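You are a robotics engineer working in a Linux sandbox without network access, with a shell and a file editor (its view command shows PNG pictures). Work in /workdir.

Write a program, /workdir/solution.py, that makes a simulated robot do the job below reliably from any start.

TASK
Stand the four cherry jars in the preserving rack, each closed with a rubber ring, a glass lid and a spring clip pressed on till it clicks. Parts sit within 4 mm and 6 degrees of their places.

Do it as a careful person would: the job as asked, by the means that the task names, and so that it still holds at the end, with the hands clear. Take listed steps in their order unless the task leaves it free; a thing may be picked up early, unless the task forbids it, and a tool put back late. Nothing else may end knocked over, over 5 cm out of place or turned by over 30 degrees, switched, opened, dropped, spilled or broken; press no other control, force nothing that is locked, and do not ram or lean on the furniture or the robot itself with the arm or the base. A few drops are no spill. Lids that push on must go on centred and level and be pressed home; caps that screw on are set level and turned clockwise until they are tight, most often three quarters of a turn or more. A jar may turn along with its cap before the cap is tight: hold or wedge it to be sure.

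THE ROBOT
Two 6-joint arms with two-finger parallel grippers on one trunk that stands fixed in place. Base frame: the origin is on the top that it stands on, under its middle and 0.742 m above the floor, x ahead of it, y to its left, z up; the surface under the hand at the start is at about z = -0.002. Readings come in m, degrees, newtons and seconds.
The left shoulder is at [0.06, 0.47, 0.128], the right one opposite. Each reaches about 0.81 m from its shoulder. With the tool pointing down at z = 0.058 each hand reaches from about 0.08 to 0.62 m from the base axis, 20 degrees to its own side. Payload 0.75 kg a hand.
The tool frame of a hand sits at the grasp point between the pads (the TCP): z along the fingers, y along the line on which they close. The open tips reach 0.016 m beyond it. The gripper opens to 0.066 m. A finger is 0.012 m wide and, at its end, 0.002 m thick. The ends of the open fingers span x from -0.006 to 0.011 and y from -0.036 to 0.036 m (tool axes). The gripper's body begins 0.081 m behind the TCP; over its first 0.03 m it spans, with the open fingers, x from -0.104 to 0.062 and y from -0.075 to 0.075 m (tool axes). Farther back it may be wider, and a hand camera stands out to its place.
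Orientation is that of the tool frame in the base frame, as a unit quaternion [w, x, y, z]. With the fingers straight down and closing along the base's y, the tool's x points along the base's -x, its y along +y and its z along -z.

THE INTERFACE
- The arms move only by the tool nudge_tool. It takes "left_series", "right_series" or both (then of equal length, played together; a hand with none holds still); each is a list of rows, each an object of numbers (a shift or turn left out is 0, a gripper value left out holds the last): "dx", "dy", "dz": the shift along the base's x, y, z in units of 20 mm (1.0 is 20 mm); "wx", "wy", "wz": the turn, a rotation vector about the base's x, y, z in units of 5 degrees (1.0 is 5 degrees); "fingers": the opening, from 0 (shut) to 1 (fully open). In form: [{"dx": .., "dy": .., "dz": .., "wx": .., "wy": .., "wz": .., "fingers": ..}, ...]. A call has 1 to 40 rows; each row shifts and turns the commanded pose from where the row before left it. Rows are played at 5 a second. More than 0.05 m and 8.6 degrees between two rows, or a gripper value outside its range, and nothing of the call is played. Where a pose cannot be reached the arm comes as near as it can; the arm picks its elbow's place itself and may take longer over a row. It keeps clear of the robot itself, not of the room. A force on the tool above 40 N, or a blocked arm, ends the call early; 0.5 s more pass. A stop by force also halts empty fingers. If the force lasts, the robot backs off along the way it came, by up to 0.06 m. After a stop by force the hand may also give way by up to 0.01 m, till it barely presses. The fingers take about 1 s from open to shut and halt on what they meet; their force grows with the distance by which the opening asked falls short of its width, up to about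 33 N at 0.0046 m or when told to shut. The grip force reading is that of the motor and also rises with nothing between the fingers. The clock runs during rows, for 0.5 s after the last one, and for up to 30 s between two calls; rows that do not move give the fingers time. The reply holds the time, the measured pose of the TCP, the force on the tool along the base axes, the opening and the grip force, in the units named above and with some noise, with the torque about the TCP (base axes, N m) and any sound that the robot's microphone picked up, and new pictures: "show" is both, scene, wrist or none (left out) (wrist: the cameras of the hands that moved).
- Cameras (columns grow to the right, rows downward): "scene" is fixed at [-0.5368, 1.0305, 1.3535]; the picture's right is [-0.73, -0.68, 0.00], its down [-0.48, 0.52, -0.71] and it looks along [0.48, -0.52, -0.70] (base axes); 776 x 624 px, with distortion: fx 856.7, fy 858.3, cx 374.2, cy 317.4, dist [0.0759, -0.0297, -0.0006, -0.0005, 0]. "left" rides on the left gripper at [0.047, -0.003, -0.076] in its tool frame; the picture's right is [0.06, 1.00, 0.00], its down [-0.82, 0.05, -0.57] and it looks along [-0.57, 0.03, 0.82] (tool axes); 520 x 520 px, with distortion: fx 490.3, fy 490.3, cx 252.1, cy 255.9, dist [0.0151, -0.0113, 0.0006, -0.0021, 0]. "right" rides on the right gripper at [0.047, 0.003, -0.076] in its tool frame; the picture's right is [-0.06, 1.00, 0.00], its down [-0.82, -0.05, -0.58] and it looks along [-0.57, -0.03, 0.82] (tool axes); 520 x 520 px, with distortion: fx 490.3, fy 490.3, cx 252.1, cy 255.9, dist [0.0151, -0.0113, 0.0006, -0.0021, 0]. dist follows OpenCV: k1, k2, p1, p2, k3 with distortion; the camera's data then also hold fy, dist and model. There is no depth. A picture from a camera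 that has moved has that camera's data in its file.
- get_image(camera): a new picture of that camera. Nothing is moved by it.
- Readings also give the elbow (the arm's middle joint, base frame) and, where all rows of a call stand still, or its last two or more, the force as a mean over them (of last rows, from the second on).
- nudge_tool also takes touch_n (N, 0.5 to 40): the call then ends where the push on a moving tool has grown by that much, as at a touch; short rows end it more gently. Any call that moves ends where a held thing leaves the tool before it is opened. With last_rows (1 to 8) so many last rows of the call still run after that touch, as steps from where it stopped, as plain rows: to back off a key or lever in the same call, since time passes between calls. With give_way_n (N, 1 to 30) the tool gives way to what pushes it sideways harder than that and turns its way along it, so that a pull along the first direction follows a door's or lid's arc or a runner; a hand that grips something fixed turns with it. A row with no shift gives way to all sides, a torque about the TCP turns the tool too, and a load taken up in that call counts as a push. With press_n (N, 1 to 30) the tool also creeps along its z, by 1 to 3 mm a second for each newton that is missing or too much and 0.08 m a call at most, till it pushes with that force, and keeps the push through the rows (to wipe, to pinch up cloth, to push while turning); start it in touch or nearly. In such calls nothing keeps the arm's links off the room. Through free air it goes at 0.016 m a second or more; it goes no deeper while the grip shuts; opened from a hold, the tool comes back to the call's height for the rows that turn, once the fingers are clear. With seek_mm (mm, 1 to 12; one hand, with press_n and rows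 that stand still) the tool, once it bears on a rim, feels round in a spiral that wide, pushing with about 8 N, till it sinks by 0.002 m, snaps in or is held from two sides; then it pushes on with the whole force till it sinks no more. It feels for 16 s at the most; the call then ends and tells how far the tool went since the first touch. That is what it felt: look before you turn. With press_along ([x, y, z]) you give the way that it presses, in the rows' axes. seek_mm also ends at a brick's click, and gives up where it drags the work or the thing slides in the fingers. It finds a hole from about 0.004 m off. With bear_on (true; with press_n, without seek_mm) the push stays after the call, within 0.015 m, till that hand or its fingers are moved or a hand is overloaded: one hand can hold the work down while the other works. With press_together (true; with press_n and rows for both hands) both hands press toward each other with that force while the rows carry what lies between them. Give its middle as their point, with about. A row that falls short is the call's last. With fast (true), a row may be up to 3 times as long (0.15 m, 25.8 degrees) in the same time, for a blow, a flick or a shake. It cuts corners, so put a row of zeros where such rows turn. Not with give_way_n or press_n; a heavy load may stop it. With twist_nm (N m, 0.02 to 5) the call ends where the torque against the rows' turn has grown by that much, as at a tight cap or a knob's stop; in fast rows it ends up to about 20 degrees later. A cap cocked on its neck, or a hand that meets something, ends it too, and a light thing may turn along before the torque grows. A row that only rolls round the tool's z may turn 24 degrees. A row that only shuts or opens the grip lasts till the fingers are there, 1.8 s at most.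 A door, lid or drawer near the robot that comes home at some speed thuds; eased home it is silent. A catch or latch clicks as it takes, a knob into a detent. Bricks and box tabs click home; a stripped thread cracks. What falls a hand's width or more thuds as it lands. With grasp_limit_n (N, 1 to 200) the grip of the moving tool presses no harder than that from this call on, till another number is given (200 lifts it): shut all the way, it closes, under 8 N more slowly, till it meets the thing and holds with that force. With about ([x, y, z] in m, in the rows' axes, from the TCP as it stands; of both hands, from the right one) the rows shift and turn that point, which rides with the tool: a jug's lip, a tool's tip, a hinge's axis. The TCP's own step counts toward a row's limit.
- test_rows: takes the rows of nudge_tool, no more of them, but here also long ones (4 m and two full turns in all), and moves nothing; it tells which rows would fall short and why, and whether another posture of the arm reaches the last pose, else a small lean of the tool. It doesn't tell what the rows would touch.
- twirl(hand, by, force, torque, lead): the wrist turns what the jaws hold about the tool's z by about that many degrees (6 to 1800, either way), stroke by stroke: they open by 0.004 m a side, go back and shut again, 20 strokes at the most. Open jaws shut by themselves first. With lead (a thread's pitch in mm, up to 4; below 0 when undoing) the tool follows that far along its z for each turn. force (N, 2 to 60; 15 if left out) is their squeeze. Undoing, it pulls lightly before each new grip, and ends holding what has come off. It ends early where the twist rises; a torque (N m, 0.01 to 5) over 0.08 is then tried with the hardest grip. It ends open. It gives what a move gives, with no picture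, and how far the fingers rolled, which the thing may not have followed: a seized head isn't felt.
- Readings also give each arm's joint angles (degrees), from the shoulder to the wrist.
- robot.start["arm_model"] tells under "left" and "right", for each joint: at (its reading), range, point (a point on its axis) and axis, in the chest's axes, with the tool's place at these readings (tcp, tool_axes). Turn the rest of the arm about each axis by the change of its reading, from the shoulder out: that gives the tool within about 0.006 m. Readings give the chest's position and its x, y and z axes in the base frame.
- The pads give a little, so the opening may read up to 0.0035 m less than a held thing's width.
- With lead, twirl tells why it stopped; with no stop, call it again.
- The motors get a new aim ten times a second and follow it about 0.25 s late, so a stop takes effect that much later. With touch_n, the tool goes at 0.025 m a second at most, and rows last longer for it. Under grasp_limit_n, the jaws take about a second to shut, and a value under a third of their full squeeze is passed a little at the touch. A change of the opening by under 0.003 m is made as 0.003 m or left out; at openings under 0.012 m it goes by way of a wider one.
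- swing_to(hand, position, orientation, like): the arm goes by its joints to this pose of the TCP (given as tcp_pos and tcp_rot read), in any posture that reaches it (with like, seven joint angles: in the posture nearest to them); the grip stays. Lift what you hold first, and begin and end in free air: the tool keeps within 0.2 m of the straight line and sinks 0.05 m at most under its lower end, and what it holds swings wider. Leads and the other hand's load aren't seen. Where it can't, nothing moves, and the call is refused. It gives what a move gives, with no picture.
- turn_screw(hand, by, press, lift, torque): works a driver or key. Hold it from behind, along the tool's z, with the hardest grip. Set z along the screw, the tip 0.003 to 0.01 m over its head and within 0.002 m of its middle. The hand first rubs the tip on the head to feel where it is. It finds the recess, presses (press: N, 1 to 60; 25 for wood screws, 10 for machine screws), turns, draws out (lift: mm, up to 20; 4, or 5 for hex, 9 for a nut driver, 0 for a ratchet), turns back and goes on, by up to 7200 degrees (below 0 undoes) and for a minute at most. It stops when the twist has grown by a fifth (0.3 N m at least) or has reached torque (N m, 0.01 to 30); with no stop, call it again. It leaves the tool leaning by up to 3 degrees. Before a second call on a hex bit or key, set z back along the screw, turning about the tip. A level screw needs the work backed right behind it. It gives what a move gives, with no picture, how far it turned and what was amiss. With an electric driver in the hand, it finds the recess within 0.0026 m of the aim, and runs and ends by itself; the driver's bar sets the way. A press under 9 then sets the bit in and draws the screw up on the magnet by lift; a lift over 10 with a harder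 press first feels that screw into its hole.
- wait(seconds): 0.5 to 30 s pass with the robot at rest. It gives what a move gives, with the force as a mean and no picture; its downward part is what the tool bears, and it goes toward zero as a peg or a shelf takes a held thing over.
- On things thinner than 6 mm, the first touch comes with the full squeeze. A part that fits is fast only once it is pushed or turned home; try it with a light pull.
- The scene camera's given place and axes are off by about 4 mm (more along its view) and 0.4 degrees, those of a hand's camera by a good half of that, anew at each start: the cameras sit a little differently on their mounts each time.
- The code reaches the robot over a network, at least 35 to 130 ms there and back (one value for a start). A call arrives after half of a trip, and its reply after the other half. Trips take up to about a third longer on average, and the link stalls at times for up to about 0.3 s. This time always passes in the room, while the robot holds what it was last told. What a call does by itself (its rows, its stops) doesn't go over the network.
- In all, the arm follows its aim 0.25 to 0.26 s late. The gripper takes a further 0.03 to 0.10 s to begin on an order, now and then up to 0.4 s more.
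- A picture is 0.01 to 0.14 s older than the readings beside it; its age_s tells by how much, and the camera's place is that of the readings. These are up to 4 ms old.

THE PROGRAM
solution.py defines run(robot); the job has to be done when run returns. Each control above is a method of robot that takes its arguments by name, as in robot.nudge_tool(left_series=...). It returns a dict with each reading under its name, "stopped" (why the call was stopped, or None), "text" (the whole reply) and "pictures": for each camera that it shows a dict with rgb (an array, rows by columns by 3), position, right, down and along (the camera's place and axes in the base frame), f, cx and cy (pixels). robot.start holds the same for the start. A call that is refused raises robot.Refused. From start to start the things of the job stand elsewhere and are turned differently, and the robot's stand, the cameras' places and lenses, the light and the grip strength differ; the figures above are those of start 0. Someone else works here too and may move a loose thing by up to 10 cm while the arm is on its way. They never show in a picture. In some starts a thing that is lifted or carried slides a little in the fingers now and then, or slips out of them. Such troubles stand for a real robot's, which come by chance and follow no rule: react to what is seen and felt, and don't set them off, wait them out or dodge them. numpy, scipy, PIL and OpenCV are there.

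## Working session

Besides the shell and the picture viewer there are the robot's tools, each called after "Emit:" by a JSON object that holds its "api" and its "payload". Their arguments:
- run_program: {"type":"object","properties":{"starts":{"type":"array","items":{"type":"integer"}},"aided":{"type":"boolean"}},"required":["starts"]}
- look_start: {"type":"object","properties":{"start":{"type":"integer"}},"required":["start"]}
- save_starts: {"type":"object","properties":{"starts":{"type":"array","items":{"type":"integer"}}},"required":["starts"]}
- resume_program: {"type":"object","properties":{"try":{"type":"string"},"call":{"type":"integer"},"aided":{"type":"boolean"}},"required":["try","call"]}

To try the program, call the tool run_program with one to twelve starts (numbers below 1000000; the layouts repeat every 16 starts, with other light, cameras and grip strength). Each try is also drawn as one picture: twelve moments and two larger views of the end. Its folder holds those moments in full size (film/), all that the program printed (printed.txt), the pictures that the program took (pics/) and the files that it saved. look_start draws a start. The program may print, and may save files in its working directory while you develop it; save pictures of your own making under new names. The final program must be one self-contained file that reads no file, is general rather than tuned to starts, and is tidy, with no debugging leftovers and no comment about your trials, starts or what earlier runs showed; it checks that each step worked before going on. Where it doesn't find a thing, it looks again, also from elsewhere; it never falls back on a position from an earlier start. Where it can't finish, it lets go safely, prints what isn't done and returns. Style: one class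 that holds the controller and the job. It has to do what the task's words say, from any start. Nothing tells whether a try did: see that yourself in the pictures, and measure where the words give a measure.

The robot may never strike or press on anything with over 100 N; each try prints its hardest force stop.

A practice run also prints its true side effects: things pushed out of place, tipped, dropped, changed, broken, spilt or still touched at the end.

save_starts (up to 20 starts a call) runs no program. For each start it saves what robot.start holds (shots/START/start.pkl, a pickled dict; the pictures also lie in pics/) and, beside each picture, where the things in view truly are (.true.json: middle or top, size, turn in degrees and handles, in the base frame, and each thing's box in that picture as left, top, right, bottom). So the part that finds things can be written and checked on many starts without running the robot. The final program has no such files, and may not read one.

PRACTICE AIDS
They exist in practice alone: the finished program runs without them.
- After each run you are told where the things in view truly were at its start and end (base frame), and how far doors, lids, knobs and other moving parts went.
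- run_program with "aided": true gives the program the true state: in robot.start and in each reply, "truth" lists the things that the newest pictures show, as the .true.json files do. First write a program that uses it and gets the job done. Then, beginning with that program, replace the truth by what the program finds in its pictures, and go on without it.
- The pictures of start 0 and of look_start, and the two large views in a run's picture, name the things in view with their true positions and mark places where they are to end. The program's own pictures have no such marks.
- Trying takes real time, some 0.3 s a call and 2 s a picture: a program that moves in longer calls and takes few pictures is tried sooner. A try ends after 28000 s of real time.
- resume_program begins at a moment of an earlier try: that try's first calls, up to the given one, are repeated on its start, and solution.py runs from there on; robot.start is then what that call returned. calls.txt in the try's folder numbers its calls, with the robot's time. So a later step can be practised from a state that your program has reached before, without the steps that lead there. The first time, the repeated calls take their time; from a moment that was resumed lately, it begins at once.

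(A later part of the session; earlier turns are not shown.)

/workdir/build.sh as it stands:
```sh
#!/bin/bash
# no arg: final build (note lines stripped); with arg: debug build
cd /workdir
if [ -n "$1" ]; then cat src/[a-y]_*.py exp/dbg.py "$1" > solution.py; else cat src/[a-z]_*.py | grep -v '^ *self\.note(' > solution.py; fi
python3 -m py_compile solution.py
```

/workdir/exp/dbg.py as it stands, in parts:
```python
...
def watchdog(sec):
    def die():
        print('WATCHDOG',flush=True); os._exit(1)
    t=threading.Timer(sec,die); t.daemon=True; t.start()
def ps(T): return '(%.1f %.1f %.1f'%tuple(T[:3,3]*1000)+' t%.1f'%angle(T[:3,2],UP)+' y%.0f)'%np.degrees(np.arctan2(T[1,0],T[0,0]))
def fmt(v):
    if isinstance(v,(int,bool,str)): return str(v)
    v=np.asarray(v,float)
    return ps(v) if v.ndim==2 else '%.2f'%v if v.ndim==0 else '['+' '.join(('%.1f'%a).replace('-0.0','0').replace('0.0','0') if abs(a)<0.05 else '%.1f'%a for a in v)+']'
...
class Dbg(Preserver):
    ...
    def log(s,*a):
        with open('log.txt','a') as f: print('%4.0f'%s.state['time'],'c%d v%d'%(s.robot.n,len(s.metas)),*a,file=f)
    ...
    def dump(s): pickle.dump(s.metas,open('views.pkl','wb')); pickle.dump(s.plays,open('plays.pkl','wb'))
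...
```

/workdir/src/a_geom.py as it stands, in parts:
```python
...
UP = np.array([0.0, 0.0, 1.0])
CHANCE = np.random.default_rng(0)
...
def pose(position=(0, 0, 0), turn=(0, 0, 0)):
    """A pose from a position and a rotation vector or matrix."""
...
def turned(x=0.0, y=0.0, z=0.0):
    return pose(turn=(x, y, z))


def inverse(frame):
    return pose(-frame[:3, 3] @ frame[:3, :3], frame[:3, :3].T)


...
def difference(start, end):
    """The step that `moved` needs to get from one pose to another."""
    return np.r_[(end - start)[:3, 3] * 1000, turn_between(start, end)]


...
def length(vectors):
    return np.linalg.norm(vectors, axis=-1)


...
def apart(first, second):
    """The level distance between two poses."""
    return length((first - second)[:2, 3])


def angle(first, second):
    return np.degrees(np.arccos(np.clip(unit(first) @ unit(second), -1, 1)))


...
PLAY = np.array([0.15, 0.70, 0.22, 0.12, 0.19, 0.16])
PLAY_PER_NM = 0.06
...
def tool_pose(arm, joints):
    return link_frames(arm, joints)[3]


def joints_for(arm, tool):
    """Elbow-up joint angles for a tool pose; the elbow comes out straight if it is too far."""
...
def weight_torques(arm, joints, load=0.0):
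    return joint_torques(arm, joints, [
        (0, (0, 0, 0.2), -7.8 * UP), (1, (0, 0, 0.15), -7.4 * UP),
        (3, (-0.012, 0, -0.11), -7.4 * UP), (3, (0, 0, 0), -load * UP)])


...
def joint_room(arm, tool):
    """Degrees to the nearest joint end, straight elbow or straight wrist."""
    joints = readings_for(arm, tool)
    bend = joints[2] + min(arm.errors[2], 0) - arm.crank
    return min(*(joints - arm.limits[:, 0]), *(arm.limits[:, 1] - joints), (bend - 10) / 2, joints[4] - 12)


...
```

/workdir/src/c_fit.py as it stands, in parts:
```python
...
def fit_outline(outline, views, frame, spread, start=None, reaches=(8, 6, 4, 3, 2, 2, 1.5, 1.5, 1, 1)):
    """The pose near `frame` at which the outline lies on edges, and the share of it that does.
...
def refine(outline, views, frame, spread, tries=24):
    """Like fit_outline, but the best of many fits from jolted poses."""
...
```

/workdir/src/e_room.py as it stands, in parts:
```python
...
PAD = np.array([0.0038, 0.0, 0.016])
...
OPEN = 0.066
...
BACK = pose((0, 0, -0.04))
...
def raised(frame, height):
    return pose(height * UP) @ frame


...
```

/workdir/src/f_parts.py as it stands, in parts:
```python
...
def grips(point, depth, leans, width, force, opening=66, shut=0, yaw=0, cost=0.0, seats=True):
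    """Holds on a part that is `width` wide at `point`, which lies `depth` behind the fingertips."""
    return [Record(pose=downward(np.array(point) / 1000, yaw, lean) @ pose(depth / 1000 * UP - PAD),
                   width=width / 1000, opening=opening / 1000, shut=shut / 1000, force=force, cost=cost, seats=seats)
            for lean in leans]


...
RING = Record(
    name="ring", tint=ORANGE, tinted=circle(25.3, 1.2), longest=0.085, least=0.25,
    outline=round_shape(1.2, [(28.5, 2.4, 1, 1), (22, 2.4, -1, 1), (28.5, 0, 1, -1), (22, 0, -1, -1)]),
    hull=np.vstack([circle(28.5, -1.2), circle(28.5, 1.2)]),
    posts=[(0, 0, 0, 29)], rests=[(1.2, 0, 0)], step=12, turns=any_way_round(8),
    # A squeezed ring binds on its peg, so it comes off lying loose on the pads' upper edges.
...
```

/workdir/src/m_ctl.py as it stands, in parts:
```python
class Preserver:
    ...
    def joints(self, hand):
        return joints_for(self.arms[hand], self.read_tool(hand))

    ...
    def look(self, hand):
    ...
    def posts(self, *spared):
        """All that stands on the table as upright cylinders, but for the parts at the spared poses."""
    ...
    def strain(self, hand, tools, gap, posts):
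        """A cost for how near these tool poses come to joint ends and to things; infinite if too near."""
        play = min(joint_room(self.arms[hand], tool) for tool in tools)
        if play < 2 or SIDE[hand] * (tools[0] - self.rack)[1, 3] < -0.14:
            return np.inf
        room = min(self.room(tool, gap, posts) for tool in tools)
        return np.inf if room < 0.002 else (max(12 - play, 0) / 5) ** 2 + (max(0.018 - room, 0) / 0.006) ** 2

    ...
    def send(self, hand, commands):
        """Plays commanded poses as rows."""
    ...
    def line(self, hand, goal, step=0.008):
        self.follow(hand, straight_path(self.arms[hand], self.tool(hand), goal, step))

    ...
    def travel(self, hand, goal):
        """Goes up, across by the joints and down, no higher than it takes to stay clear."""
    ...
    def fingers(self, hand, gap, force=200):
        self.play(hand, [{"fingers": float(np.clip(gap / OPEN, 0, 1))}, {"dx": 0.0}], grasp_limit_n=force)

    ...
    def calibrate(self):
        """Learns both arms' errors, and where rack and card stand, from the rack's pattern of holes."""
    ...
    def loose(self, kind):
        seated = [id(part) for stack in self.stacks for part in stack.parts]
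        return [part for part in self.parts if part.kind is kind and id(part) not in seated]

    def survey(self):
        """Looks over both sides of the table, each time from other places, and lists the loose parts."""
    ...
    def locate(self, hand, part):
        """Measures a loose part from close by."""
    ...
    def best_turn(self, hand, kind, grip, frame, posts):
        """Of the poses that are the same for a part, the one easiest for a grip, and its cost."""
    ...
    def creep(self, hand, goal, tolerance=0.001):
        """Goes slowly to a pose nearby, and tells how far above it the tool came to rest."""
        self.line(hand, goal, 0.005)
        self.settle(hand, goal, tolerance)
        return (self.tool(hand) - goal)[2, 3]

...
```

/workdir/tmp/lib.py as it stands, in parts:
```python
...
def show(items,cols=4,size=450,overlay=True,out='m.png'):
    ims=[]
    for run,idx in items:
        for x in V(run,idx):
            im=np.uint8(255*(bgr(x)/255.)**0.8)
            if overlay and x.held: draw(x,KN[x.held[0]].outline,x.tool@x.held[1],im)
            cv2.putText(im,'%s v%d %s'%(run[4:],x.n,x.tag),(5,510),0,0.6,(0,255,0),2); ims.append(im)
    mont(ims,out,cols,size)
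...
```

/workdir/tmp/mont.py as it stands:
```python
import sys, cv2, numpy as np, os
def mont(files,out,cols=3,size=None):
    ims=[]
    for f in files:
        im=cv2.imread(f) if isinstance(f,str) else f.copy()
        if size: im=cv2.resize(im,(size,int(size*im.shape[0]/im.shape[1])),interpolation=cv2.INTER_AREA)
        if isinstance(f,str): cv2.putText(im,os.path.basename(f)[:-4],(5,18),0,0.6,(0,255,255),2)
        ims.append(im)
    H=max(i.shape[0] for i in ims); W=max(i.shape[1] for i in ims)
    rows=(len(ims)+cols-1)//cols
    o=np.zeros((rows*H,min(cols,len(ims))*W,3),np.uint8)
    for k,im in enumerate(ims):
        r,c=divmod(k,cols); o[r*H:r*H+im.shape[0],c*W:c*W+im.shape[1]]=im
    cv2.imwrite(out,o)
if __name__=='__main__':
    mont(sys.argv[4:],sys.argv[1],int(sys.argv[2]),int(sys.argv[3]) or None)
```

Emit:
{"api": "run_program", "payload": {"starts": [7,1,9], "aided": true}}

```text
start 7: the program ran to its end; ended at 1067 s after 487 calls; force stops 0; side effects: none; picture: runs/020_start7/film.png
truly, at the start (base frame, m): preserving rack middle [0.357, -0.008, 0.056], turned -83.0 degrees; cherry jar middle [0.428, 0.193, 0.043], turned 15.0 degrees; rubber ring middle [0.254, -0.185, 0.024], turned -92.0 degrees; glass lid middle [0.462, -0.367, 0.013], turned -4.0 degrees; cherry jar middle [0.352, 0.416, 0.043], turned -162.0 degrees; rubber ring middle [0.25, -0.283, 0.024], turned -92.0 degrees; glass lid middle [0.353, -0.424, 0.013], turned 35.0 degrees; cherry jar middle [0.442, 0.402, 0.043], turned 171.0 degrees; rubber ring middle [0.246, -0.381, 0.024], turned -92.0 degrees; glass lid middle [0.454, -0.17, 0.013], turned 24.0 degrees; cherry jar middle [0.315, 0.193, 0.043], turned 93.0 degrees; rubber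 ring middle [0.349, -0.189, 0.024], turned -92.0 degrees; glass lid middle [0.298, -0.325, 0.013], turned 153.0 degrees; spring clip middle [0.12, 0.314, 0.006], turned -48.0 degrees; spring clip middle [0.098, 0.19, 0.006], turned 96.0 degrees; spring clip middle [0.243, 0.168, 0.021], turned -86.0 degrees
truly, at the end (base frame, m): preserving rack middle [0.357, -0.007, 0.056], turned -83.0 degrees; cherry jar middle [0.32, -0.054, 0.043], turned 158.0 degrees; rubber ring middle [0.308, 0.028, 0.072], turned -124.0 degrees; glass lid middle [0.462, -0.367, 0.013], turned -4.0 degrees; cherry jar middle [0.308, 0.029, 0.043], turned 83.0 degrees; rubber ring middle [0.404, -0.046, 0.072], turned -128.0 degrees; glass lid middle [0.353, -0.424, 0.013], turned 35.0 degrees; cherry jar middle [0.395, 0.039, 0.043], turned -1.0 degrees; rubber ring middle [0.246, -0.38, 0.024], turned -93.0 degrees; glass lid middle [0.454, -0.17, 0.013], turned 24.0 degrees; cherry jar middle [0.403, -0.046, 0.043], turned -166.0 degrees; rubber ring middle [0.394, 0.039, 0.072], turned 152.0 degrees; glass lid middle [0.297, -0.325, 0.013], turned 153.0 degrees; spring clip middle [0.12, 0.314, 0.006], turned -48.0 degrees; spring clip middle [0.098, 0.19, 0.006], turned 96.0 degrees; spring clip middle [0.243, 0.168, 0.021], turned -86.0 degrees
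714 s: stopped in row 4 (right hand): the held thing left the tool; the commanded pose is now the measured one
752 s: the ring has slipped out
878 s: the ring has slipped out
1028 s: the ring is not between the fingers
1059 s: the ring has slipped out
Jar 1: NOT DONE, it lacks lid, clip, the click
Jar 2: NOT DONE, it lacks lid, clip, the click
Jar 3: NOT DONE, it lacks lid, clip, the click
Jar 4: NOT DONE, it lacks ring, lid, clip, the click
cpu 112 /workdir/runs/020_start7

start 1: the program ran to its end; ended at 1126 s after 498 calls; force stops 1, the hardest at 72 N; side effects: cherries ring1 on the floor; cherries ring4 is still touched; picture: runs/020_start1/film.png
truly, at the start (base frame, m): preserving rack middle [0.336, 0.047, 0.051], turned -93.0 degrees; cherry jar middle [0.419, 0.205, 0.038], turned 54.0 degrees; rubber ring middle [0.174, -0.14, 0.019], turned -89.0 degrees; glass lid middle [0.411, -0.244, 0.008], turned -30.0 degrees; cherry jar middle [0.296, 0.441, 0.038], turned -26.0 degrees; rubber ring middle [0.175, -0.238, 0.019], turned -89.0 degrees; glass lid middle [0.283, -0.201, 0.008], turned 162.0 degrees; cherry jar middle [0.297, 0.309, 0.038], turned 174.0 degrees; rubber ring middle [0.176, -0.336, 0.019], turned -89.0 degrees; glass lid middle [0.364, -0.138, 0.008], turned -89.0 degrees; cherry jar middle [0.335, 0.207, 0.038], turned 86.0 degrees; rubber ring middle [0.269, -0.139, 0.019], turned -89.0 degrees; glass lid middle [0.344, -0.358, 0.008], turned 116.0 degrees; spring clip middle [0.201, 0.405, 0.009], turned -20.0 degrees; spring clip middle [0.031, 0.283, 0.001], turned -143.0 degrees; spring clip middle [0.212, 0.273, 0.009], turned 7.0 degrees
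truly, at the end (base frame, m): preserving rack middle [0.336, 0.047, 0.051], turned -93.0 degrees; cherry jar middle [0.292, 0.007, 0.038], turned -143.0 degrees; glass lid middle [0.208, -0.249, 0.016], turned -171.0 degrees; cherry jar middle [0.295, 0.092, 0.038], turned -15.0 degrees; rubber ring middle [0.376, 0.002, 0.067], turned 162.0 degrees; glass lid middle [0.238, -0.323, 0.008], turned -160.0 degrees; cherry jar middle [0.382, 0.088, 0.038], turned 6.0 degrees; rubber ring middle [0.381, 0.089, 0.067], turned -148.0 degrees; glass lid middle [0.371, -0.175, 0.008], turned 134.0 degrees; cherry jar middle [0.377, 0.002, 0.038], turned -142.0 degrees; rubber ring middle [0.174, -0.251, 0.343], turned -42.0 degrees; glass lid middle [0.31, -0.387, 0.0], turned -157.0 degrees; spring clip middle [0.201, 0.405, 0.009], turned -20.0 degrees; spring clip middle [0.031, 0.283, 0.001], turned -143.0 degrees; spring clip middle [0.212, 0.273, 0.009], turned 7.0 degrees; spring clip middle [0.276, 0.515, 0.001], turned 14.0 degrees
466 s: stopped in row 2 (right hand): the force on the tool passed its limit at 72 N (the readings are from after the stop); the commanded pose is now the measured one
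850 s: no ring is to be seen
932 s: no ring is to be seen
1034 s: no ring is to be seen
1126 s: no ring is to be seen
Jar 1: NOT DONE, it lacks lid, clip, the click
Jar 2: NOT DONE, it lacks lid, clip, the click
Jar 3: NOT DONE, it lacks ring, lid, clip, the click
Jar 4: NOT DONE, it lacks ring, lid, clip, the click
cpu 153 /workdir/runs/020_start1

start 9: the program ran to its end; ended at 1608 s after 732 calls; force stops 0; side effects: none; picture: runs/020_start9/film.png
truly, at the start (base frame, m): preserving rack middle [0.334, 0.03, 0.056], turned -91.0 degrees; cherry jar middle [0.444, 0.179, 0.043], turned 9.0 degrees; rubber ring middle [0.246, -0.15, 0.024], turned -91.0 degrees; glass lid middle [0.44, -0.426, 0.005], turned -50.0 degrees; cherry jar middle [0.42, 0.312, 0.043], turned 3.0 degrees; rubber ring middle [0.245, -0.248, 0.024], turned -91.0 degrees; glass lid middle [0.353, -0.261, 0.013], turned -110.0 degrees; cherry jar middle [0.405, 0.514, 0.026], turned -13.0 degrees; rubber ring middle [0.244, -0.346, 0.024], turned -91.0 degrees; glass lid middle [0.403, -0.159, 0.013], turned -43.0 degrees; cherry jar middle [0.328, 0.21, 0.043], turned -97.0 degrees; rubber ring middle [0.341, -0.152, 0.024], turned -91.0 degrees; glass lid middle [0.328, -0.412, 0.01], turned -177.0 degrees; spring clip middle [0.231, 0.418, 0.014], turned 146.0 degrees; spring clip middle [0.231, 0.299, 0.014], turned 74.0 degrees; spring clip middle [0.146, 0.197, 0.006], turned -134.0 degrees
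truly, at the end (base frame, m): preserving rack middle [0.334, 0.03, 0.056], turned -91.0 degrees; cherry jar middle [0.289, -0.011, 0.043], turned 23.0 degrees; rubber ring middle [0.291, 0.075, 0.072], turned -64.0 degrees; glass lid middle [0.29, -0.01, 0.079], turned 114.0 degrees; cherry jar middle [0.378, 0.073, 0.043], turned 93.0 degrees; rubber ring middle [0.376, -0.013, 0.072], turned -172.0 degrees; glass lid middle [0.29, 0.075, 0.079], turned -5.0 degrees; cherry jar middle [0.291, 0.074, 0.043], turned 175.0 degrees; rubber ring middle [0.289, -0.01, 0.072], turned 103.0 degrees; glass lid middle [0.378, 0.073, 0.079], turned 16.0 degrees; cherry jar middle [0.377, -0.012, 0.043], turned 142.0 degrees; rubber ring middle [0.378, 0.073, 0.072], turned 115.0 degrees; glass lid middle [0.376, -0.013, 0.079], turned 32.0 degrees; spring clip middle [0.231, 0.418, 0.014], turned 146.0 degrees; spring clip middle [0.231, 0.299, 0.014], turned 74.0 degrees; spring clip middle [0.146, 0.197, 0.006], turned -134.0 degrees
710 s: the ring has slipped out
849 s: the ring has slipped out
1003 s: the ring has slipped out
1148 s: the ring has slipped out
1595 s: a pose was out of reach
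Jar 1: NOT DONE, it lacks clip, the click
Jar 2: NOT DONE, it lacks clip, the click
Jar 3: NOT DONE, it lacks clip, the click
Jar 4: NOT DONE, it lacks clip, the click
cpu 170 /workdir/runs/020_start9
```

```bash
cd /workdir && cat > lg <<'E'
#!/bin/bash
# lg RUN FROM TO [extra grep -v]
awk -v a=$2 -v b=$3 '$1>=a && $1<=b' /workdir/runs/$1/log.txt | grep -v "rack share\|sits jar\|survey \|${4:-zzzz}" | sed 's/; the commanded.*//; s/frame=//; s/share=/s/; s/score=/sc/; s/  */ /g' | cut -c1-${W:-170}
E
chmod +x lg; W=260 ./lg 020_start1 425 490; echo; ./lg 020_start7 440 760; ./lg 020_start7 1015 1060
```

```text
 449 c196 v75 locate ring sc0.52 (266.9 -143.6 19.1 t1.2 y0) TRUE d[-2.1 -4.6 0.1] t0 y-89
 449 c196 v75 plan ring right 0 cost=[6.8 16.8 12.0] goals=9 (128.0 -28.0 -5.0 t0.0 y0) 
 460 c198 v76 pre s0.71 step=[-0.2 0.3 0 0 0 0] 
 462 c199 v76 creep take 1 [-0.4 0 0.5] F [0.6 1.3 2.2]
 463 c200 v76 creep take 1 [-0.2 0.3 0.3] F [0.5 1.6 1.6]
 466 c202 v76 TEXT right follow line (273.8 -144.2 24.7 t177.8 y147) ['stops so far: 1, the hardest at 72 N', 'stopped in row 2 (right hand): the force on the tool passed its limit at 72 N (the readings are from after the stop)
 466 c202 v76 TROUBLE stopped in row 2 (right hand): the force on the tool passed its limit at 72 N (the readings are from after the stop)
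 467 c203 v76 TEXT right recover attempt (273.9 -144.2 24.7 t177.7 y147) ['heard: thud, thud', 'stops so far: 1, the hardest at 72 N']
 468 c204 v76 TEXT right follow line (272.7 -143.5 66.4 t177.2 y148) ['stops so far: 1, the hardest at 72 N']
 476 c206 v76 TEXT right follow travel (170.8 -127.5 249.9 t179.9 y-108) ['stops so far: 1, the hardest at 72 N']
 479 c208 v77 TEXT right follow travel (299.7 -202.4 250.4 t179.7 y-132) ['stops so far: 1, the hardest at 72 N']
 482 c210 v78 TEXT right follow travel (388.7 -324.0 249.5 t179.7 y-156) ['stops so far: 1, the hardest at 72 N']
 486 c212 v79 TEXT right follow travel (420.6 -469.4 249.1 t179.8 y-180) ['stops so far: 1, the hardest at 72 N']
 489 c214 v80 TEXT right follow travel (389.0 -616.2 250.0 t179.9 y156) ['stops so far: 1, the hardest at 72 N']

 463 c200 v75 locate ring sc0.56 (348.2 -187.2 24.6 t1.0 y0) TRUE d[-0.8 1.8 0.6] t0 y-92
 463 c200 v75 plan ring right 0 cost=[4.9 16.8 12.0] goals=9 (200.0 4.0 0.6 t0.0 y0) 
 474 c202 v76 pre s0.71 step=[-0.2 0.3 0 0 0 0] 
 476 c204 v76 creep take 2 [0.8 0.1 -1.2] F [2.4 3.6 -1.1]
 480 c207 v76 creep take 3 [0.2 0.5 0] F [-0.2 0.1 -1.9]
 498 c213 v78 held ring s0.69 step=[0.3 0 1.8 -0.1 -1.2 0] before=0.55 step0=[0.7 -0.1 0.8] (200.8 6.0 28.0 t1.0 y-144) TRUE d[-2.2 1.0 1.0] t0 y140
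 502 c216 v78 creep set_down 3 [0.1 0 0.1] F [1.1 5.0 -0.4]
 503 c217 v78 fingers let_go 65.7 0.0 [0 0 0]
 533 c228 v82 locate ring sc0.56 (199.6 4.0 1.0 t0.8 y0) TRUE d[-2.4 1.0 1.0] t0 y140
 533 c228 v82 plan ring left 4 cost=[0 0 0] goals=1 (392.5 42.7 72.6 t0.0 y97) 
 538 c230 v83 pre s0.73 step=[-0.1 -0.1 0 0 0 0] 
 542 c233 v83 creep take 2 [-0.6 0.5 1.2] F [-0.9 2.0 0.5]
 544 c234 v83 creep take 1 [0.6 -0.4 1.4] F [-0.1 -0.3 1.2]
 546 c235 v83 fingers take 6.1 16.8 [0.2 0.6 -1.8]
 553 c239 v85 held ring s0.57 step=[-1.6 0.1 0.3 0.2 0.8 0] before=0.55 step0=[-1.6 0.1 0.1] (395.7 44.6 97.3 t0.8 y1) TRUE d[-2.3 1.6 0.3] t1 y152
 557 c243 v85 creep put_on 4 [-0.4 -0.3 0.6] F [-2.7 2.0 -1.5]
 561 c246 v85 creep put_on 3 [-0.3 -0.2 -0.3] F [-0.5 0.9 0.8]
 562 c247 v85 fingers let_go 19.8 0.0 [-0.1 2.1 -0.5]
 573 c253 v87 sits ring s0.62 sc0.43 off=[1.3 0 1.0] (391.9 41.4 72.6 t1.0 y97) TRUE d[-2.1 2.4 0.6] t0 y152
 587 c258 v89 sits ring s0.62 sc0.40 off=[1.4 0 0.7] (392.0 41.4 72.6 t0.7 y97) TRUE d[-2.0 2.4 0.6] t0 y152
 596 c262 v91 locate ring sc0.57 (253.4 -184.6 24.9 t0.9 y-0) TRUE d[-0.6 0.4 0.9] t0 y-92
 596 c262 v91 plan ring right 0 cost=[4.9 4.5 0] goals=1 (307.3 32.4 72.6 t0.0 y97) 
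 601 c264 v92 pre s0.72 step=[-0.2 0.5 0 0 0 0] 
 605 c267 v92 creep take 3 [-0.4 -1.2 -0.9] F [1.6 2.5 -1.3]
 609 c270 v92 creep take 3 [-0.4 -0.5 -0.2] F [1.5 2.9 -1.7]
 618 c275 v94 held ring s0.53 step=[-0.4 0.2 2.9 -0.1 -0.8 0] before=0.26 step0=[0.4 0.1 0.2] (306.2 35.9 95.5 t0.8 y-47) TRUE d[-1.8 1.9 0.5] t1 y-123
 623 c280 v94 creep put_on 5 [-1.3 -0.7 1.1] F [3.7 6.3 0.7]
 626 c283 v94 creep put_on 3 [0.4 -0.8 -0.9] F [1.1 4.0 12.8]
 628 c284 v94 fingers let_go 66.1 0.0 [0.1 0.1 0]
 639 c289 v96 sits ring s0.60 sc0.39 off=[1.3 -0.2 0.7] (392.2 41.4 72.4 t0.7 y97) TRUE d[-1.8 2.4 0.4] t0 y152
 639 c289 v96 sits ring s0.63 sc0.42 off=[2.5 -0.2 0.6] (306.6 29.8 72.4 t0.6 y97) TRUE d[-1.4 1.8 0.4] t0 y-124
 649 c293 v98 locate ring sc0.54 (250.5 -282.5 24.4 t1.1 y0) TRUE d[0.5 0.5 0.4] t0 y-92
 649 c293 v98 plan ring right 0 cost=[4.9 4.0 0] goals=1 (405.3 -42.7 72.6 t0.0 y97) 
 655 c295 v99 pre s0.63 step=[-0.2 0.1 0.1 0 0 0] 
 658 c298 v99 creep take 3 [0.2 -0.9 0.3] F [2.9 2.2 -1.1]
 660 c299 v99 creep take 1 [0.1 0.4 -0.7] F [-0.3 0.9 1.1]
 669 c304 v101 held ring s0.58 step=[0.3 0.1 1.1 0.4 0.4 0] before=0.51 step0=[0.5 0.1 0.7] (406.7 -40.3 97.8 t0.6 y-55) TRUE d[-1.3 2.7 0.8] t1 y-131
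 674 c309 v101 creep put_on 5 [0.8 0.7 1.4] F [-0.1 0 -2.0]
 676 c310 v101 creep put_on 1 [0.1 0.2 -1.0] F [4.5 4.6 2.1]
 678 c311 v101 fingers let_go 65.7 0.0 [0.4 -0.1 0]
 688 c316 v103 sits ring s0.60 sc0.40 off=[1.1 -0.3 0.8] (392.2 41.7 72.3 t0.8 y97) TRUE d[-1.8 2.7 0.3] t0 y152
 688 c316 v103 sits ring s0.62 sc0.42 off=[3.1 0 1.0] (402.2 -43.5 72.5 t1.0 y97) TRUE d[-1.8 2.5 0.5] t0 y-128
 688 c316 v103 sits ring s0.61 sc0.41 off=[2.5 -0.3 0.8] (306.5 30.0 72.3 t0.8 y97) TRUE d[-1.5 2.0 0.3] t0 y-124
 699 c320 v105 locate ring sc0.52 (247.9 -380.3 24.6 t1.4 y-0) TRUE d[1.9 0.7 0.6] t0 y-92
 699 c320 v105 plan ring right 0 cost=[4.9 4.0 0] goals=1 (318.9 -52.9 72.6 t0.0 y97) 
 704 c322 v106 pre s0.70 step=[-0.4 -0.3 0 0 0 0] 
 707 c324 v106 creep take 2 [1.3 0.2 -0.3] F [1.7 1.3 -0.9]
 711 c327 v106 creep take 3 [0.1 -0.1 0.2] F [3.1 0.5 -1.7]
 714 c329 v106 TEXT right follow line (252.7 -379.4 40.2 t178.7 y-164) ['stopped in row 4 (right hand): the held thing left the tool
 714 c329 v106 TROUBLE stopped in row 4 (right hand): the held thing left the tool
 720 c333 v106 creep recover 1 [0 -0.2 0] F [-0.1 -0.9 2.9]
 721 c334 v106 fingers let_go 65.7 0.0 [-0.7 0.1 -1.6]
 732 c339 v108 locate ring sc0.54 (247.6 -381.0 25.0 t0.8 y-0) TRUE d[1.6 1.0 1.0] t0 y-92
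 732 c339 v108 plan ring right 0 cost=[5.6 4.5 0] goals=1 (318.9 -52.9 72.6 t0.0 y97) 
 737 c341 v109 pre s0.72 step=[0.2 0.1 0 0 0 0] 
 739 c342 v109 creep take 1 [-0.1 -0.9 -1.0] F [-1.1 0.5 1.6]
 742 c345 v109 creep take 3 [0.1 -0.1 0.7] F [2.8 1.3 -0.8]
 752 c350 v111 held ring s0.08 step=[2.3 0 4.7 0 9.3 0] before=0.03 step0=[0 0 0] (316.2 -56.2 90.9 t9.2 y49) TRUE d[8.2 -84.2 18.9] t0 y-124
 752 c350 v111 TROUBLE the ring has slipped out 
1015 c461 v163 pre s0.66 step=[-0.2 0.2 0.1 0 0 0] 
1017 c462 v163 creep take 1 [0.6 -0.3 0.2] F [-0.4 -0.1 2.2]
1022 c467 v163 creep take 5 [1.5 0.9 1.3] F [0.3 0.9 10.2]
1028 c468 v163 TROUBLE the ring is not between the fingers 
1040 c474 v165 locate ring sc0.54 (247.1 -376.6 25.7 t10.2 y0) TRUE d[1.1 0.4 0.7] t10 y-92
1040 c474 v165 plan ring right 0 cost=[11.0 4.2 0] goals=1 (318.8 -53.0 72.6 t0.0 y97) 
1045 c476 v166 pre s0.71 step=[-0.1 0.3 0 0 0 0.1] 
1048 c478 v166 creep take 2 [-1.2 -0.5 -0.2] F [1.4 1.4 -1.5]
1050 c479 v166 creep take 1 [0.7 -0.6 0.6] F [-2.3 -0.5 8.2]
1059 c484 v168 held ring s0.05 step=[-0.2 -0.1 -1.2 0.1 13.9 0] before=0.02 step0=[-0.3 0 0] (319.2 -51.3 101.9 t13.5 y58) TRUE d[11.2 -79.3 29.9] t0 y-124
1059 c484 v168 TROUBLE the ring has slipped out 
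```

```bash
cd /workdir/tmp && python3 -c "
from lib import *
show([('020_start1',[74,75,76,77]),('020_start7',[104,105,108,164])],cols=4,size=420,overlay=False)
P=pickle.load(open('../runs/020_start1/plays.pkl','rb'))
for p in P:
    if 197<p.call<205: print(p.call,p.tag,p.force,p.joints.round(1),p.command.round(1))
"; sed -n 199,204p ../runs/020_start1/calls.txt
```

```text
199 follow/line/creep [0.6, 1.3, 2.2] [ 57.9  14.8 108.6   0.2  54.2  87.2] [ 58.   14.8 108.6  -0.   54.   87.4]
200 follow/line/creep [0.5, 1.6, 1.6] [ 57.9  16.7 109.4   0.2  51.4  87.2] [ 57.7  16.6 109.5  -0.   51.2  87.4]
204 follow/line/recover [-0.1, -0.4, -2.3] [ 58.   11.8 106.7  -0.6  57.7  87.9] [ 57.9   9.9 106.   -0.4  58.1  88. ]
199 461.9 s nudge_tool
200 463.3 s nudge_tool
201 464.9 s nudge_tool
202 465.9 s nudge_tool
203 466.8 s nudge_tool
204 468.4 s nudge_tool
```

View /workdir/tmp/m.png

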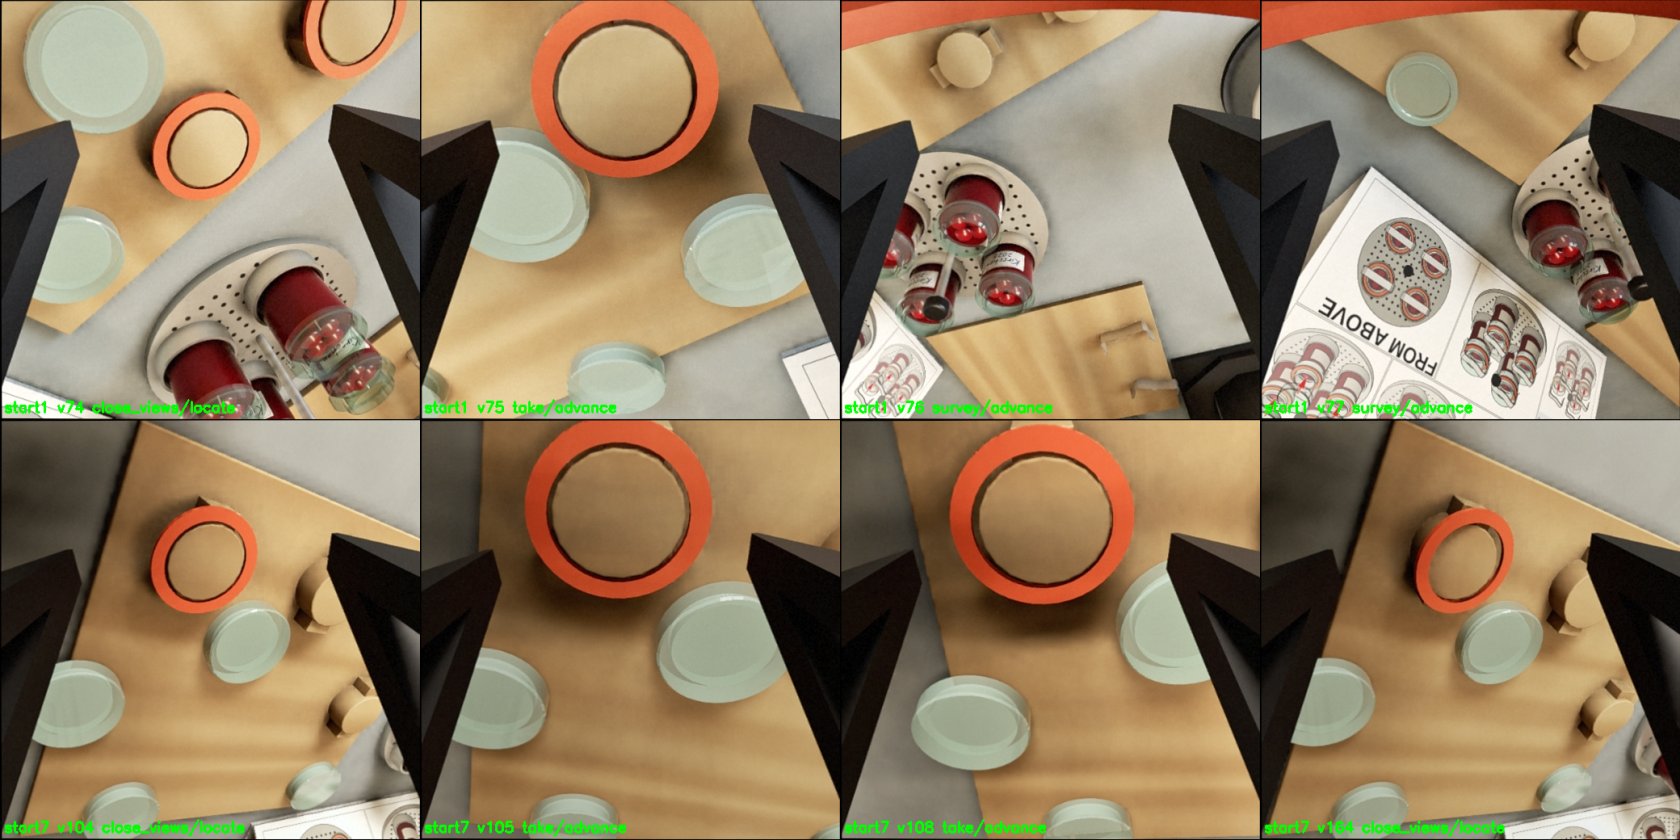

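```bash
cd /workdir; ./lg 020_start9 1190 1610 "sits ring\|creep take" | tail -42
```

```text
1394 c633 v232 sits lid s0.39 sc0.22 off=[0.9 -0.1 0.5] (380.0 74.2 78.5 t0.5 y89) TRUE d[2.0 1.2 -0.5] t0 y16
1404 c637 v234 locate lid sc0.44 (355.4 -259.5 12.0 t0.1 y0) TRUE d[2.4 1.5 -1.0] t0 y-110
1404 c637 v234 plan lid right 0 cost=[0.2 0.5 0] goals=1 (293.3 75.6 78.6 t0.0 y89) 
1413 c639 v235 pre s0.67 step=[0.3 -0.1 0 0 0 0] 
1420 c644 v235 fingers take 56.6 12.8 [0.5 -1.7 -0.7]
1433 c649 v237 held lid s0.36 step=[1.2 0.3 3.2 -0.1 -1.0 0] before=0.10 step0=[0.2 -0.1 0] (292.8 79.5 102.9 t1.1 y-61) TRUE d[1.8 1.5 -0.1] t1 y-5
1439 c654 v237 creep put_on 5 [-0.6 0.7 3.2] F [-3.4 -5.0 -1.0]
1441 c656 v237 creep put_on 2 [-0.8 0.7 -0.1] F [3.1 4.7 3.9]
1443 c657 v237 fingers let_go 65.9 0.1 [-0.7 -0.9 0]
1456 c662 v239 sits lid s0.38 sc0.21 off=[1.0 0.1 0.7] (380.1 74.1 78.8 t0.7 y89) TRUE d[2.1 1.1 -0.2] t0 y16
1456 c662 v239 sits lid s0.46 sc0.29 off=[1.0 -0.2 0.6] (292.5 76.0 78.4 t0.6 y89) TRUE d[2.5 1.0 -0.6] t0 y-5
1466 c666 v241 locate lid sc0.44 (330.3 -410.0 9.4 t10.0 y0) TRUE d[2.3 2.0 -0.6] t10 y-177
1466 c666 v241 plan lid right 1 cost=[0 0 0] goals=1 (378.7 -11.4 78.6 t0.0 y89) 
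1471 c668 v242 pre s0.59 step=[0.1 -0.4 0 0 0 0] 
1478 c673 v242 fingers take 57.3 15.3 [-0.3 0.5 -0.3]
1488 c677 v244 held lid s0.41 step=[0.3 -0.1 0.2 0.1 -0.3 0] before=0.41 step0=[0.3 -0.2 0.1] (378.0 -9.7 103.4 t0.5 y-60) TRUE d[2.0 1.3 -0.6] t0 y33
1492 c680 v244 creep put_on 3 [-0.2 0.4 1.6] F [3.7 5.6 -0.1]
1495 c682 v244 creep put_on 2 [-0.3 -0.3 -0.6] F [0.4 1.1 2.1]
1496 c683 v244 fingers let_go 65.9 0.0 [0.5 -0.4 -0.2]
1506 c688 v246 sits lid s0.40 sc0.23 off=[1.2 -0.4 0.8] (380.1 74.5 78.3 t0.8 y90) TRUE d[2.1 1.5 -0.7] t0 y16
1506 c688 v246 sits lid s0.41 sc0.25 off=[0.5 -0.4 1.5] (378.4 -11.4 78.2 t1.5 y90) TRUE d[2.4 1.6 -0.8] t0 y32
1506 c688 v246 sits lid s0.47 sc0.30 off=[1.0 -0.7 1.4] (292.4 76.3 77.9 t1.4 y90) TRUE d[2.4 1.3 -1.1] t0 y-5
1516 c692 v248 locate lid sc0.41 (442.8 -424.2 4.6 t0.5 y0) TRUE d[2.8 1.8 -0.4] t0 y-50
1516 c692 v248 plan lid right 2 cost=[0 0 0] goals=1 (291.6 -9.8 78.6 t0.0 y90) 
1520 c694 v249 pre s0.69 step=[0.1 0 0 0 0 0] 
1531 c703 v249 fingers take 57.4 13.2 [0.6 -1.8 -3.0]
1543 c708 v251 held lid s0.37 step=[0.5 0 0.2 -0.1 -0.3 0] before=0.37 step0=[0.5 0.1 0] (290.0 -7.9 103.8 t0.5 y-150) TRUE d[2.0 1.1 -0.2] t1 y115
1546 c711 v251 creep put_on 3 [-0.2 0.5 1.6] F [-0.5 -0.7 -1.2]
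1548 c712 v251 creep put_on 1 [0.8 0.9 0.1] F [0 0.4 0.7]
1549 c713 v251 fingers let_go 65.9 0.1 [-0.3 -0.1 -1.5]
1560 c718 v253 sits lid s0.40 sc0.23 off=[1.2 -0.3 0.7] (380.3 74.6 78.4 t0.7 y90) TRUE d[2.3 1.6 -0.6] t0 y16
1560 c718 v253 sits lid s0.43 sc0.26 off=[0.4 -0.2 0.9] (378.6 -11.5 78.4 t0.9 y90) TRUE d[2.6 1.5 -0.6] t0 y32
1560 c718 v253 sits lid s0.48 sc0.30 off=[1.2 -0.7 0.8] (292.4 76.5 78.0 t0.8 y90) TRUE d[2.4 1.5 -1.0] t0 y-5
1560 c718 v253 sits lid s0.46 sc0.27 off=[1.0 -0.3 0.4] (292.3 -9.0 78.4 t0.4 y90) TRUE d[2.3 1.0 -0.6] t0 y114
1574 c723 v255 sits lid s0.46 sc0.29 off=[1.2 0 0.4] (380.0 74.4 78.7 t0.4 y90) TRUE d[2.0 1.4 -0.3] t0 y16
1574 c723 v255 sits lid s0.45 sc0.27 off=[0.2 0.1 0.2] (378.6 -11.5 78.7 t0.2 y90) TRUE d[2.6 1.5 -0.3] t0 y32
1574 c723 v255 sits lid s0.48 sc0.30 off=[1.3 0 0.2] (292.2 76.1 78.6 t0.2 y90) TRUE d[2.2 1.1 -0.4] t0 y-5
1574 c723 v255 sits lid s0.49 sc0.31 off=[1.2 0.2 0.3] (292.0 -9.0 78.8 t0.3 y90) TRUE d[2.0 1.0 -0.2] t0 y114
1583 c727 v257 locate clip sc0.35 (147.9 197.4 4.7 t91.7 y-134) TRUE d[1.9 0.4 -1.3] t90 y-134
1583 c727 v257 plan clip left 12 cost=[2.2 2.6 12.2] goals=193 (288.0 236.0 20.2 t0.0 y-90) 
1595 c728 v257 TEXT left follow travel (142.9 240.3 71.1 t142.4 y-45) ["left hand out of reach, approached as far as the arm can: row 32 (row 32: the arm would meet the r
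1595 c728 v257 TROUBLE a pose was out of reach 
```

```bash
cd /workdir && cat > exp/j2.py <<'E'
LIMIT=1e9
def G(s,h,P):
    d=(inverse(s.tool(h))@P)[:3,3]*1000
    return '%.1f/%.1f y%.1f d%.0f|'%(s.gap(h)*1000,s.state[h+'_finger_force'],d[1],16-d[2])
def ease(s,h,k):
    a=s.arms[h]; q=joints_for(a,a.command); tq=weight_torques(a,s.joints(h))
    s.send(h,[tool_pose(a,q-(1-k)*a.sense*(PLAY+PLAY_PER_NM*abs(tq)))]); a.sense=a.sense*k
def trial(s,h,part,n,log):
    depth,gap,force=((14,54.8,1),(15,55.3,200),(15.5,54.8,200))[n%3]; a=s.arms[h]; out=[]
    if part.rank<0: s.locate(h,part)
    part.rank=-1
    if angle(part.pose[:3,2],UP)>4 or apart(part.pose,part.home)>0.003:
        stands=s.stands; s.stands=[k for k in stands if apart(k.pose,part.home)>0.02]
        o=[(s.best_turn(h,RING,g,part.pose,s.posts(part.pose)),g) for g in RING.grips[1:]]; s.stands=stands
        P=max((part.pose@t for t in RING.turns),key=lambda T:T[2,1]); g=RING.grips[4]
        tool=max((P@g.pose,P@g.pose@pose(PAD)@turned(z=180)@pose(-PAD)),key=lambda T:joint_room(a,T))
        log('tilted',ps(part.pose),fmt(difference(part.home,part.pose)[:3]),round(joint_room(a,tool)))
        s.travel(h,tool@BACK); s.fingers(h,0.02); s.creep(h,tool@pose((0,0,-.012))); s.creep(h,tool); s.fingers(h,0,15); held=inverse(s.tool(h))@P
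        log('  wall',s.gap(h)); s.line(h,raised(s.tool(h),0.03),0.005)
        T=pose(part.home[:3,3],(0,0,np.degrees(np.arctan2(P[1,0],P[0,0]))))@inverse(held)
        s.line(h,raised(T,0.02)); v=s.look(h); F,sh=refine(RING.outline,[v],v.tool@held,(3,3,3,5,5,1),6); log('  held',fmt(sh),s.gap(h))
        s.creep(h,raised(pose((v.tool@held-F)[:3,3])@T,0.005),0.0007); s.fingers(h,0.014); s.line(h,raised(T,0.05)); s.fingers(h,OPEN); return
    grip=grips((0,0,0),depth,(0,),57,1)[0]
    o=[(s.strain(h,[T@grip.pose],OPEN,s.posts(part.pose))+3*CHANCE.random(),T) for T in (pose(part.pose[:3,3],(0,0,y)) for y in range(-170,170,7))]
    P=min(o,key=itemgetter(0))[1]
    s.travel(h,P@grip.pose@BACK); v=s.look(h); F,sh=refine(RING.outline,[v],P,(3,3,.5,5,5,.1),6)
    if sh<0.4 or angle(F[:3,2],UP)>3.5: log('redo'); return
    P,sh=fit_outline(RING.outline,[v],P,(2,2,.2,.1,.1,.1))
    ty=min([t for t in s.robot.truth if t['name'].endswith('ring')],key=lambda t:length(P[:3,3]-t['centre']))['yaw']
    g=P@grip.pose; s.creep(h,g@pose((0,0,-.02)),0.0015); s.creep(h,g,0.0008); out.append(G(s,h,P)[8:])
    try:
        if n%2: ease(s,h,0.3); out.append('E'+G(s,h,P)[8:])
        s.fingers(h,gap/1000,force); out.append(G(s,h,P)); g=s.tool(h); held=inverse(g)@P
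        for k in (4,8,12,30):
            if s.state[h+'_finger_force']>4: out.append('ABORT'); break
            s.line(h,raised(g,0.001*k),0.005); out.append(G(s,h,P))
        else:
            v=s.look(h); F,sh=refine(RING.outline,[v],v.tool@pose((0,0,.003))@held,(4,4,4,10,10,1),8); out.append('OK d%.1f'%(16-(inverse(v.tool)@F)[2,3]*1000) if sh>0.25 else 'LOST')
            if sh>0.25:
                T=pose((part.home-F)[:3,3])@v.tool; s.creep(h,raised(T,0.007),0.0007); s.line(h,raised(T,0.002))
    except RuntimeError as e: out.append('STOP '+str(e)[30:60])
    log('ABC'[n%3],'yaw%.0f'%((np.degrees(np.arctan2(g[1,1],g[0,1]))-ty+90)%180-90),*out)
    s.fingers(h,OPEN); s.line(h,raised(g,0.05)); part.pose=P; part.rank=1
def run(robot):
    watchdog(1500); s=Dbg(robot); s.note=lambda *a,**k:0; log=s.log; s.log=lambda *a:0
    s.calibrate(); s.survey(); rings=s.loose(RING)
    for r in rings: r.home=r.pose; r.rank=1
    for n in range(18):
        try: trial(s,'right',rings[n//2%4],n,log)
        except RuntimeError as e:
            log('ERR',e)
            if 'force' in str(e): break
            s.fingers('right',OPEN); s.line('right',raised(s.tool('right'),0.03))
    s.dump()
E
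./build.sh exp/j2.py
```

```text
(no output)
```

Emit:
{"api": "run_program", "payload": {"starts": [7,1,9], "aided": true}}

```text
start 7: the program ran to its end; ended at 651 s after 404 calls; force stops 0; side effects: none; picture: runs/021_start7/film.png
truly, at the start (base frame, m): preserving rack middle [0.357, -0.008, 0.056], turned -83.0 degrees; cherry jar middle [0.428, 0.193, 0.043], turned 15.0 degrees; rubber ring middle [0.254, -0.185, 0.024], turned -92.0 degrees; glass lid middle [0.462, -0.367, 0.013], turned -4.0 degrees; cherry jar middle [0.352, 0.416, 0.043], turned -162.0 degrees; rubber ring middle [0.25, -0.283, 0.024], turned -92.0 degrees; glass lid middle [0.353, -0.424, 0.013], turned 35.0 degrees; cherry jar middle [0.442, 0.402, 0.043], turned 171.0 degrees; rubber ring middle [0.246, -0.381, 0.024], turned -92.0 degrees; glass lid middle [0.454, -0.17, 0.013], turned 24.0 degrees; cherry jar middle [0.315, 0.193, 0.043], turned 93.0 degrees; rubber ring middle [0.349, -0.189, 0.024], turned -92.0 degrees; glass lid middle [0.298, -0.325, 0.013], turned 153.0 degrees; spring clip middle [0.12, 0.314, 0.006], turned -48.0 degrees; spring clip middle [0.098, 0.19, 0.006], turned 96.0 degrees; spring clip middle [0.243, 0.168, 0.021], turned -86.0 degrees
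truly, at the end (base frame, m): preserving rack middle [0.357, -0.008, 0.056], turned -83.0 degrees; cherry jar middle [0.428, 0.193, 0.043], turned 15.0 degrees; rubber ring middle [0.254, -0.186, 0.024], turned -93.0 degrees; glass lid middle [0.462, -0.367, 0.013], turned -4.0 degrees; cherry jar middle [0.352, 0.416, 0.043], turned -162.0 degrees; rubber ring middle [0.25, -0.284, 0.024], turned -92.0 degrees; glass lid middle [0.353, -0.424, 0.013], turned 35.0 degrees; cherry jar middle [0.442, 0.402, 0.043], turned 171.0 degrees; rubber ring middle [0.246, -0.382, 0.024], turned -90.0 degrees; glass lid middle [0.454, -0.17, 0.013], turned 24.0 degrees; cherry jar middle [0.315, 0.193, 0.043], turned 93.0 degrees; rubber ring middle [0.348, -0.189, 0.024], turned -90.0 degrees; glass lid middle [0.298, -0.325, 0.013], turned 153.0 degrees; spring clip middle [0.12, 0.314, 0.006], turned -48.0 degrees; spring clip middle [0.098, 0.19, 0.006], turned 96.0 degrees; spring clip middle [0.243, 0.168, 0.021], turned -86.0 degrees

start 1: the program ran to its end; ended at 599 s after 361 calls; force stops 0; side effects: none; picture: runs/021_start1/film.png
truly, at the start (base frame, m): preserving rack middle [0.336, 0.047, 0.051], turned -93.0 degrees; cherry jar middle [0.419, 0.205, 0.038], turned 54.0 degrees; rubber ring middle [0.174, -0.14, 0.019], turned -89.0 degrees; glass lid middle [0.411, -0.244, 0.008], turned -30.0 degrees; cherry jar middle [0.296, 0.441, 0.038], turned -26.0 degrees; rubber ring middle [0.175, -0.238, 0.019], turned -89.0 degrees; glass lid middle [0.283, -0.201, 0.008], turned 162.0 degrees; cherry jar middle [0.297, 0.309, 0.038], turned 174.0 degrees; rubber ring middle [0.176, -0.336, 0.019], turned -89.0 degrees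; glass lid middle [0.364, -0.138, 0.008], turned -89.0 degrees; cherry jar middle [0.335, 0.207, 0.038], turned 86.0 degrees; rubber ring middle [0.269, -0.139, 0.019], turned -89.0 degrees; glass lid middle [0.344, -0.358, 0.008], turned 116.0 degrees; spring clip middle [0.201, 0.405, 0.009], turned -20.0 degrees; spring clip middle [0.031, 0.283, 0.001], turned -143.0 degrees; spring clip middle [0.212, 0.273, 0.009], turned 7.0 degrees
truly, at the end (base frame, m): preserving rack middle [0.336, 0.047, 0.051], turned -93.0 degrees; cherry jar middle [0.419, 0.205, 0.038], turned 54.0 degrees; rubber ring middle [0.174, -0.14, 0.019], turned -89.0 degrees; glass lid middle [0.411, -0.244, 0.008], turned -30.0 degrees; cherry jar middle [0.296, 0.441, 0.038], turned -26.0 degrees; rubber ring middle [0.176, -0.239, 0.019], turned -85.0 degrees; glass lid middle [0.283, -0.201, 0.008], turned 162.0 degrees; cherry jar middle [0.297, 0.309, 0.038], turned 174.0 degrees; rubber ring middle [0.177, -0.337, 0.019], turned -89.0 degrees; glass lid middle [0.364, -0.138, 0.008], turned -89.0 degrees; cherry jar middle [0.335, 0.207, 0.038], turned 86.0 degrees; rubber ring middle [0.27, -0.139, 0.019], turned -89.0 degrees; glass lid middle [0.344, -0.359, 0.008], turned 116.0 degrees; spring clip middle [0.201, 0.405, 0.009], turned -20.0 degrees; spring clip middle [0.031, 0.283, 0.001], turned -143.0 degrees; spring clip middle [0.212, 0.273, 0.009], turned 7.0 degrees

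start 9: the program ran to its end; ended at 600 s after 379 calls; force stops 0; side effects: none; picture: runs/021_start9/film.png
truly, at the start (base frame, m): preserving rack middle [0.334, 0.03, 0.056], turned -91.0 degrees; cherry jar middle [0.444, 0.179, 0.043], turned 9.0 degrees; rubber ring middle [0.246, -0.15, 0.024], turned -91.0 degrees; glass lid middle [0.44, -0.426, 0.005], turned -50.0 degrees; cherry jar middle [0.42, 0.312, 0.043], turned 3.0 degrees; rubber ring middle [0.245, -0.248, 0.024], turned -91.0 degrees; glass lid middle [0.353, -0.261, 0.013], turned -110.0 degrees; cherry jar middle [0.405, 0.514, 0.026], turned -13.0 degrees; rubber ring middle [0.244, -0.346, 0.024], turned -91.0 degrees; glass lid middle [0.403, -0.159, 0.013], turned -43.0 degrees; cherry jar middle [0.328, 0.21, 0.043], turned -97.0 degrees; rubber ring middle [0.341, -0.152, 0.024], turned -91.0 degrees; glass lid middle [0.328, -0.412, 0.01], turned -177.0 degrees; spring clip middle [0.231, 0.418, 0.014], turned 146.0 degrees; spring clip middle [0.231, 0.299, 0.014], turned 74.0 degrees; spring clip middle [0.146, 0.197, 0.006], turned -134.0 degrees
truly, at the end (base frame, m): preserving rack middle [0.334, 0.03, 0.056], turned -91.0 degrees; cherry jar middle [0.444, 0.179, 0.043], turned 9.0 degrees; rubber ring middle [0.246, -0.15, 0.024], turned -87.0 degrees; glass lid middle [0.44, -0.426, 0.005], turned -50.0 degrees; cherry jar middle [0.42, 0.312, 0.043], turned 3.0 degrees; rubber ring middle [0.245, -0.248, 0.024], turned -86.0 degrees; glass lid middle [0.353, -0.261, 0.013], turned -110.0 degrees; cherry jar middle [0.405, 0.514, 0.026], turned -13.0 degrees; rubber ring middle [0.244, -0.347, 0.024], turned -89.0 degrees; glass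 lid middle [0.403, -0.158, 0.013], turned -43.0 degrees; cherry jar middle [0.328, 0.21, 0.043], turned -97.0 degrees; rubber ring middle [0.341, -0.152, 0.024], turned -91.0 degrees; glass lid middle [0.328, -0.412, 0.01], turned -177.0 degrees; spring clip middle [0.231, 0.418, 0.014], turned 146.0 degrees; spring clip middle [0.231, 0.299, 0.014], turned 74.0 degrees; spring clip middle [0.146, 0.197, 0.006], turned -134.0 degrees
```

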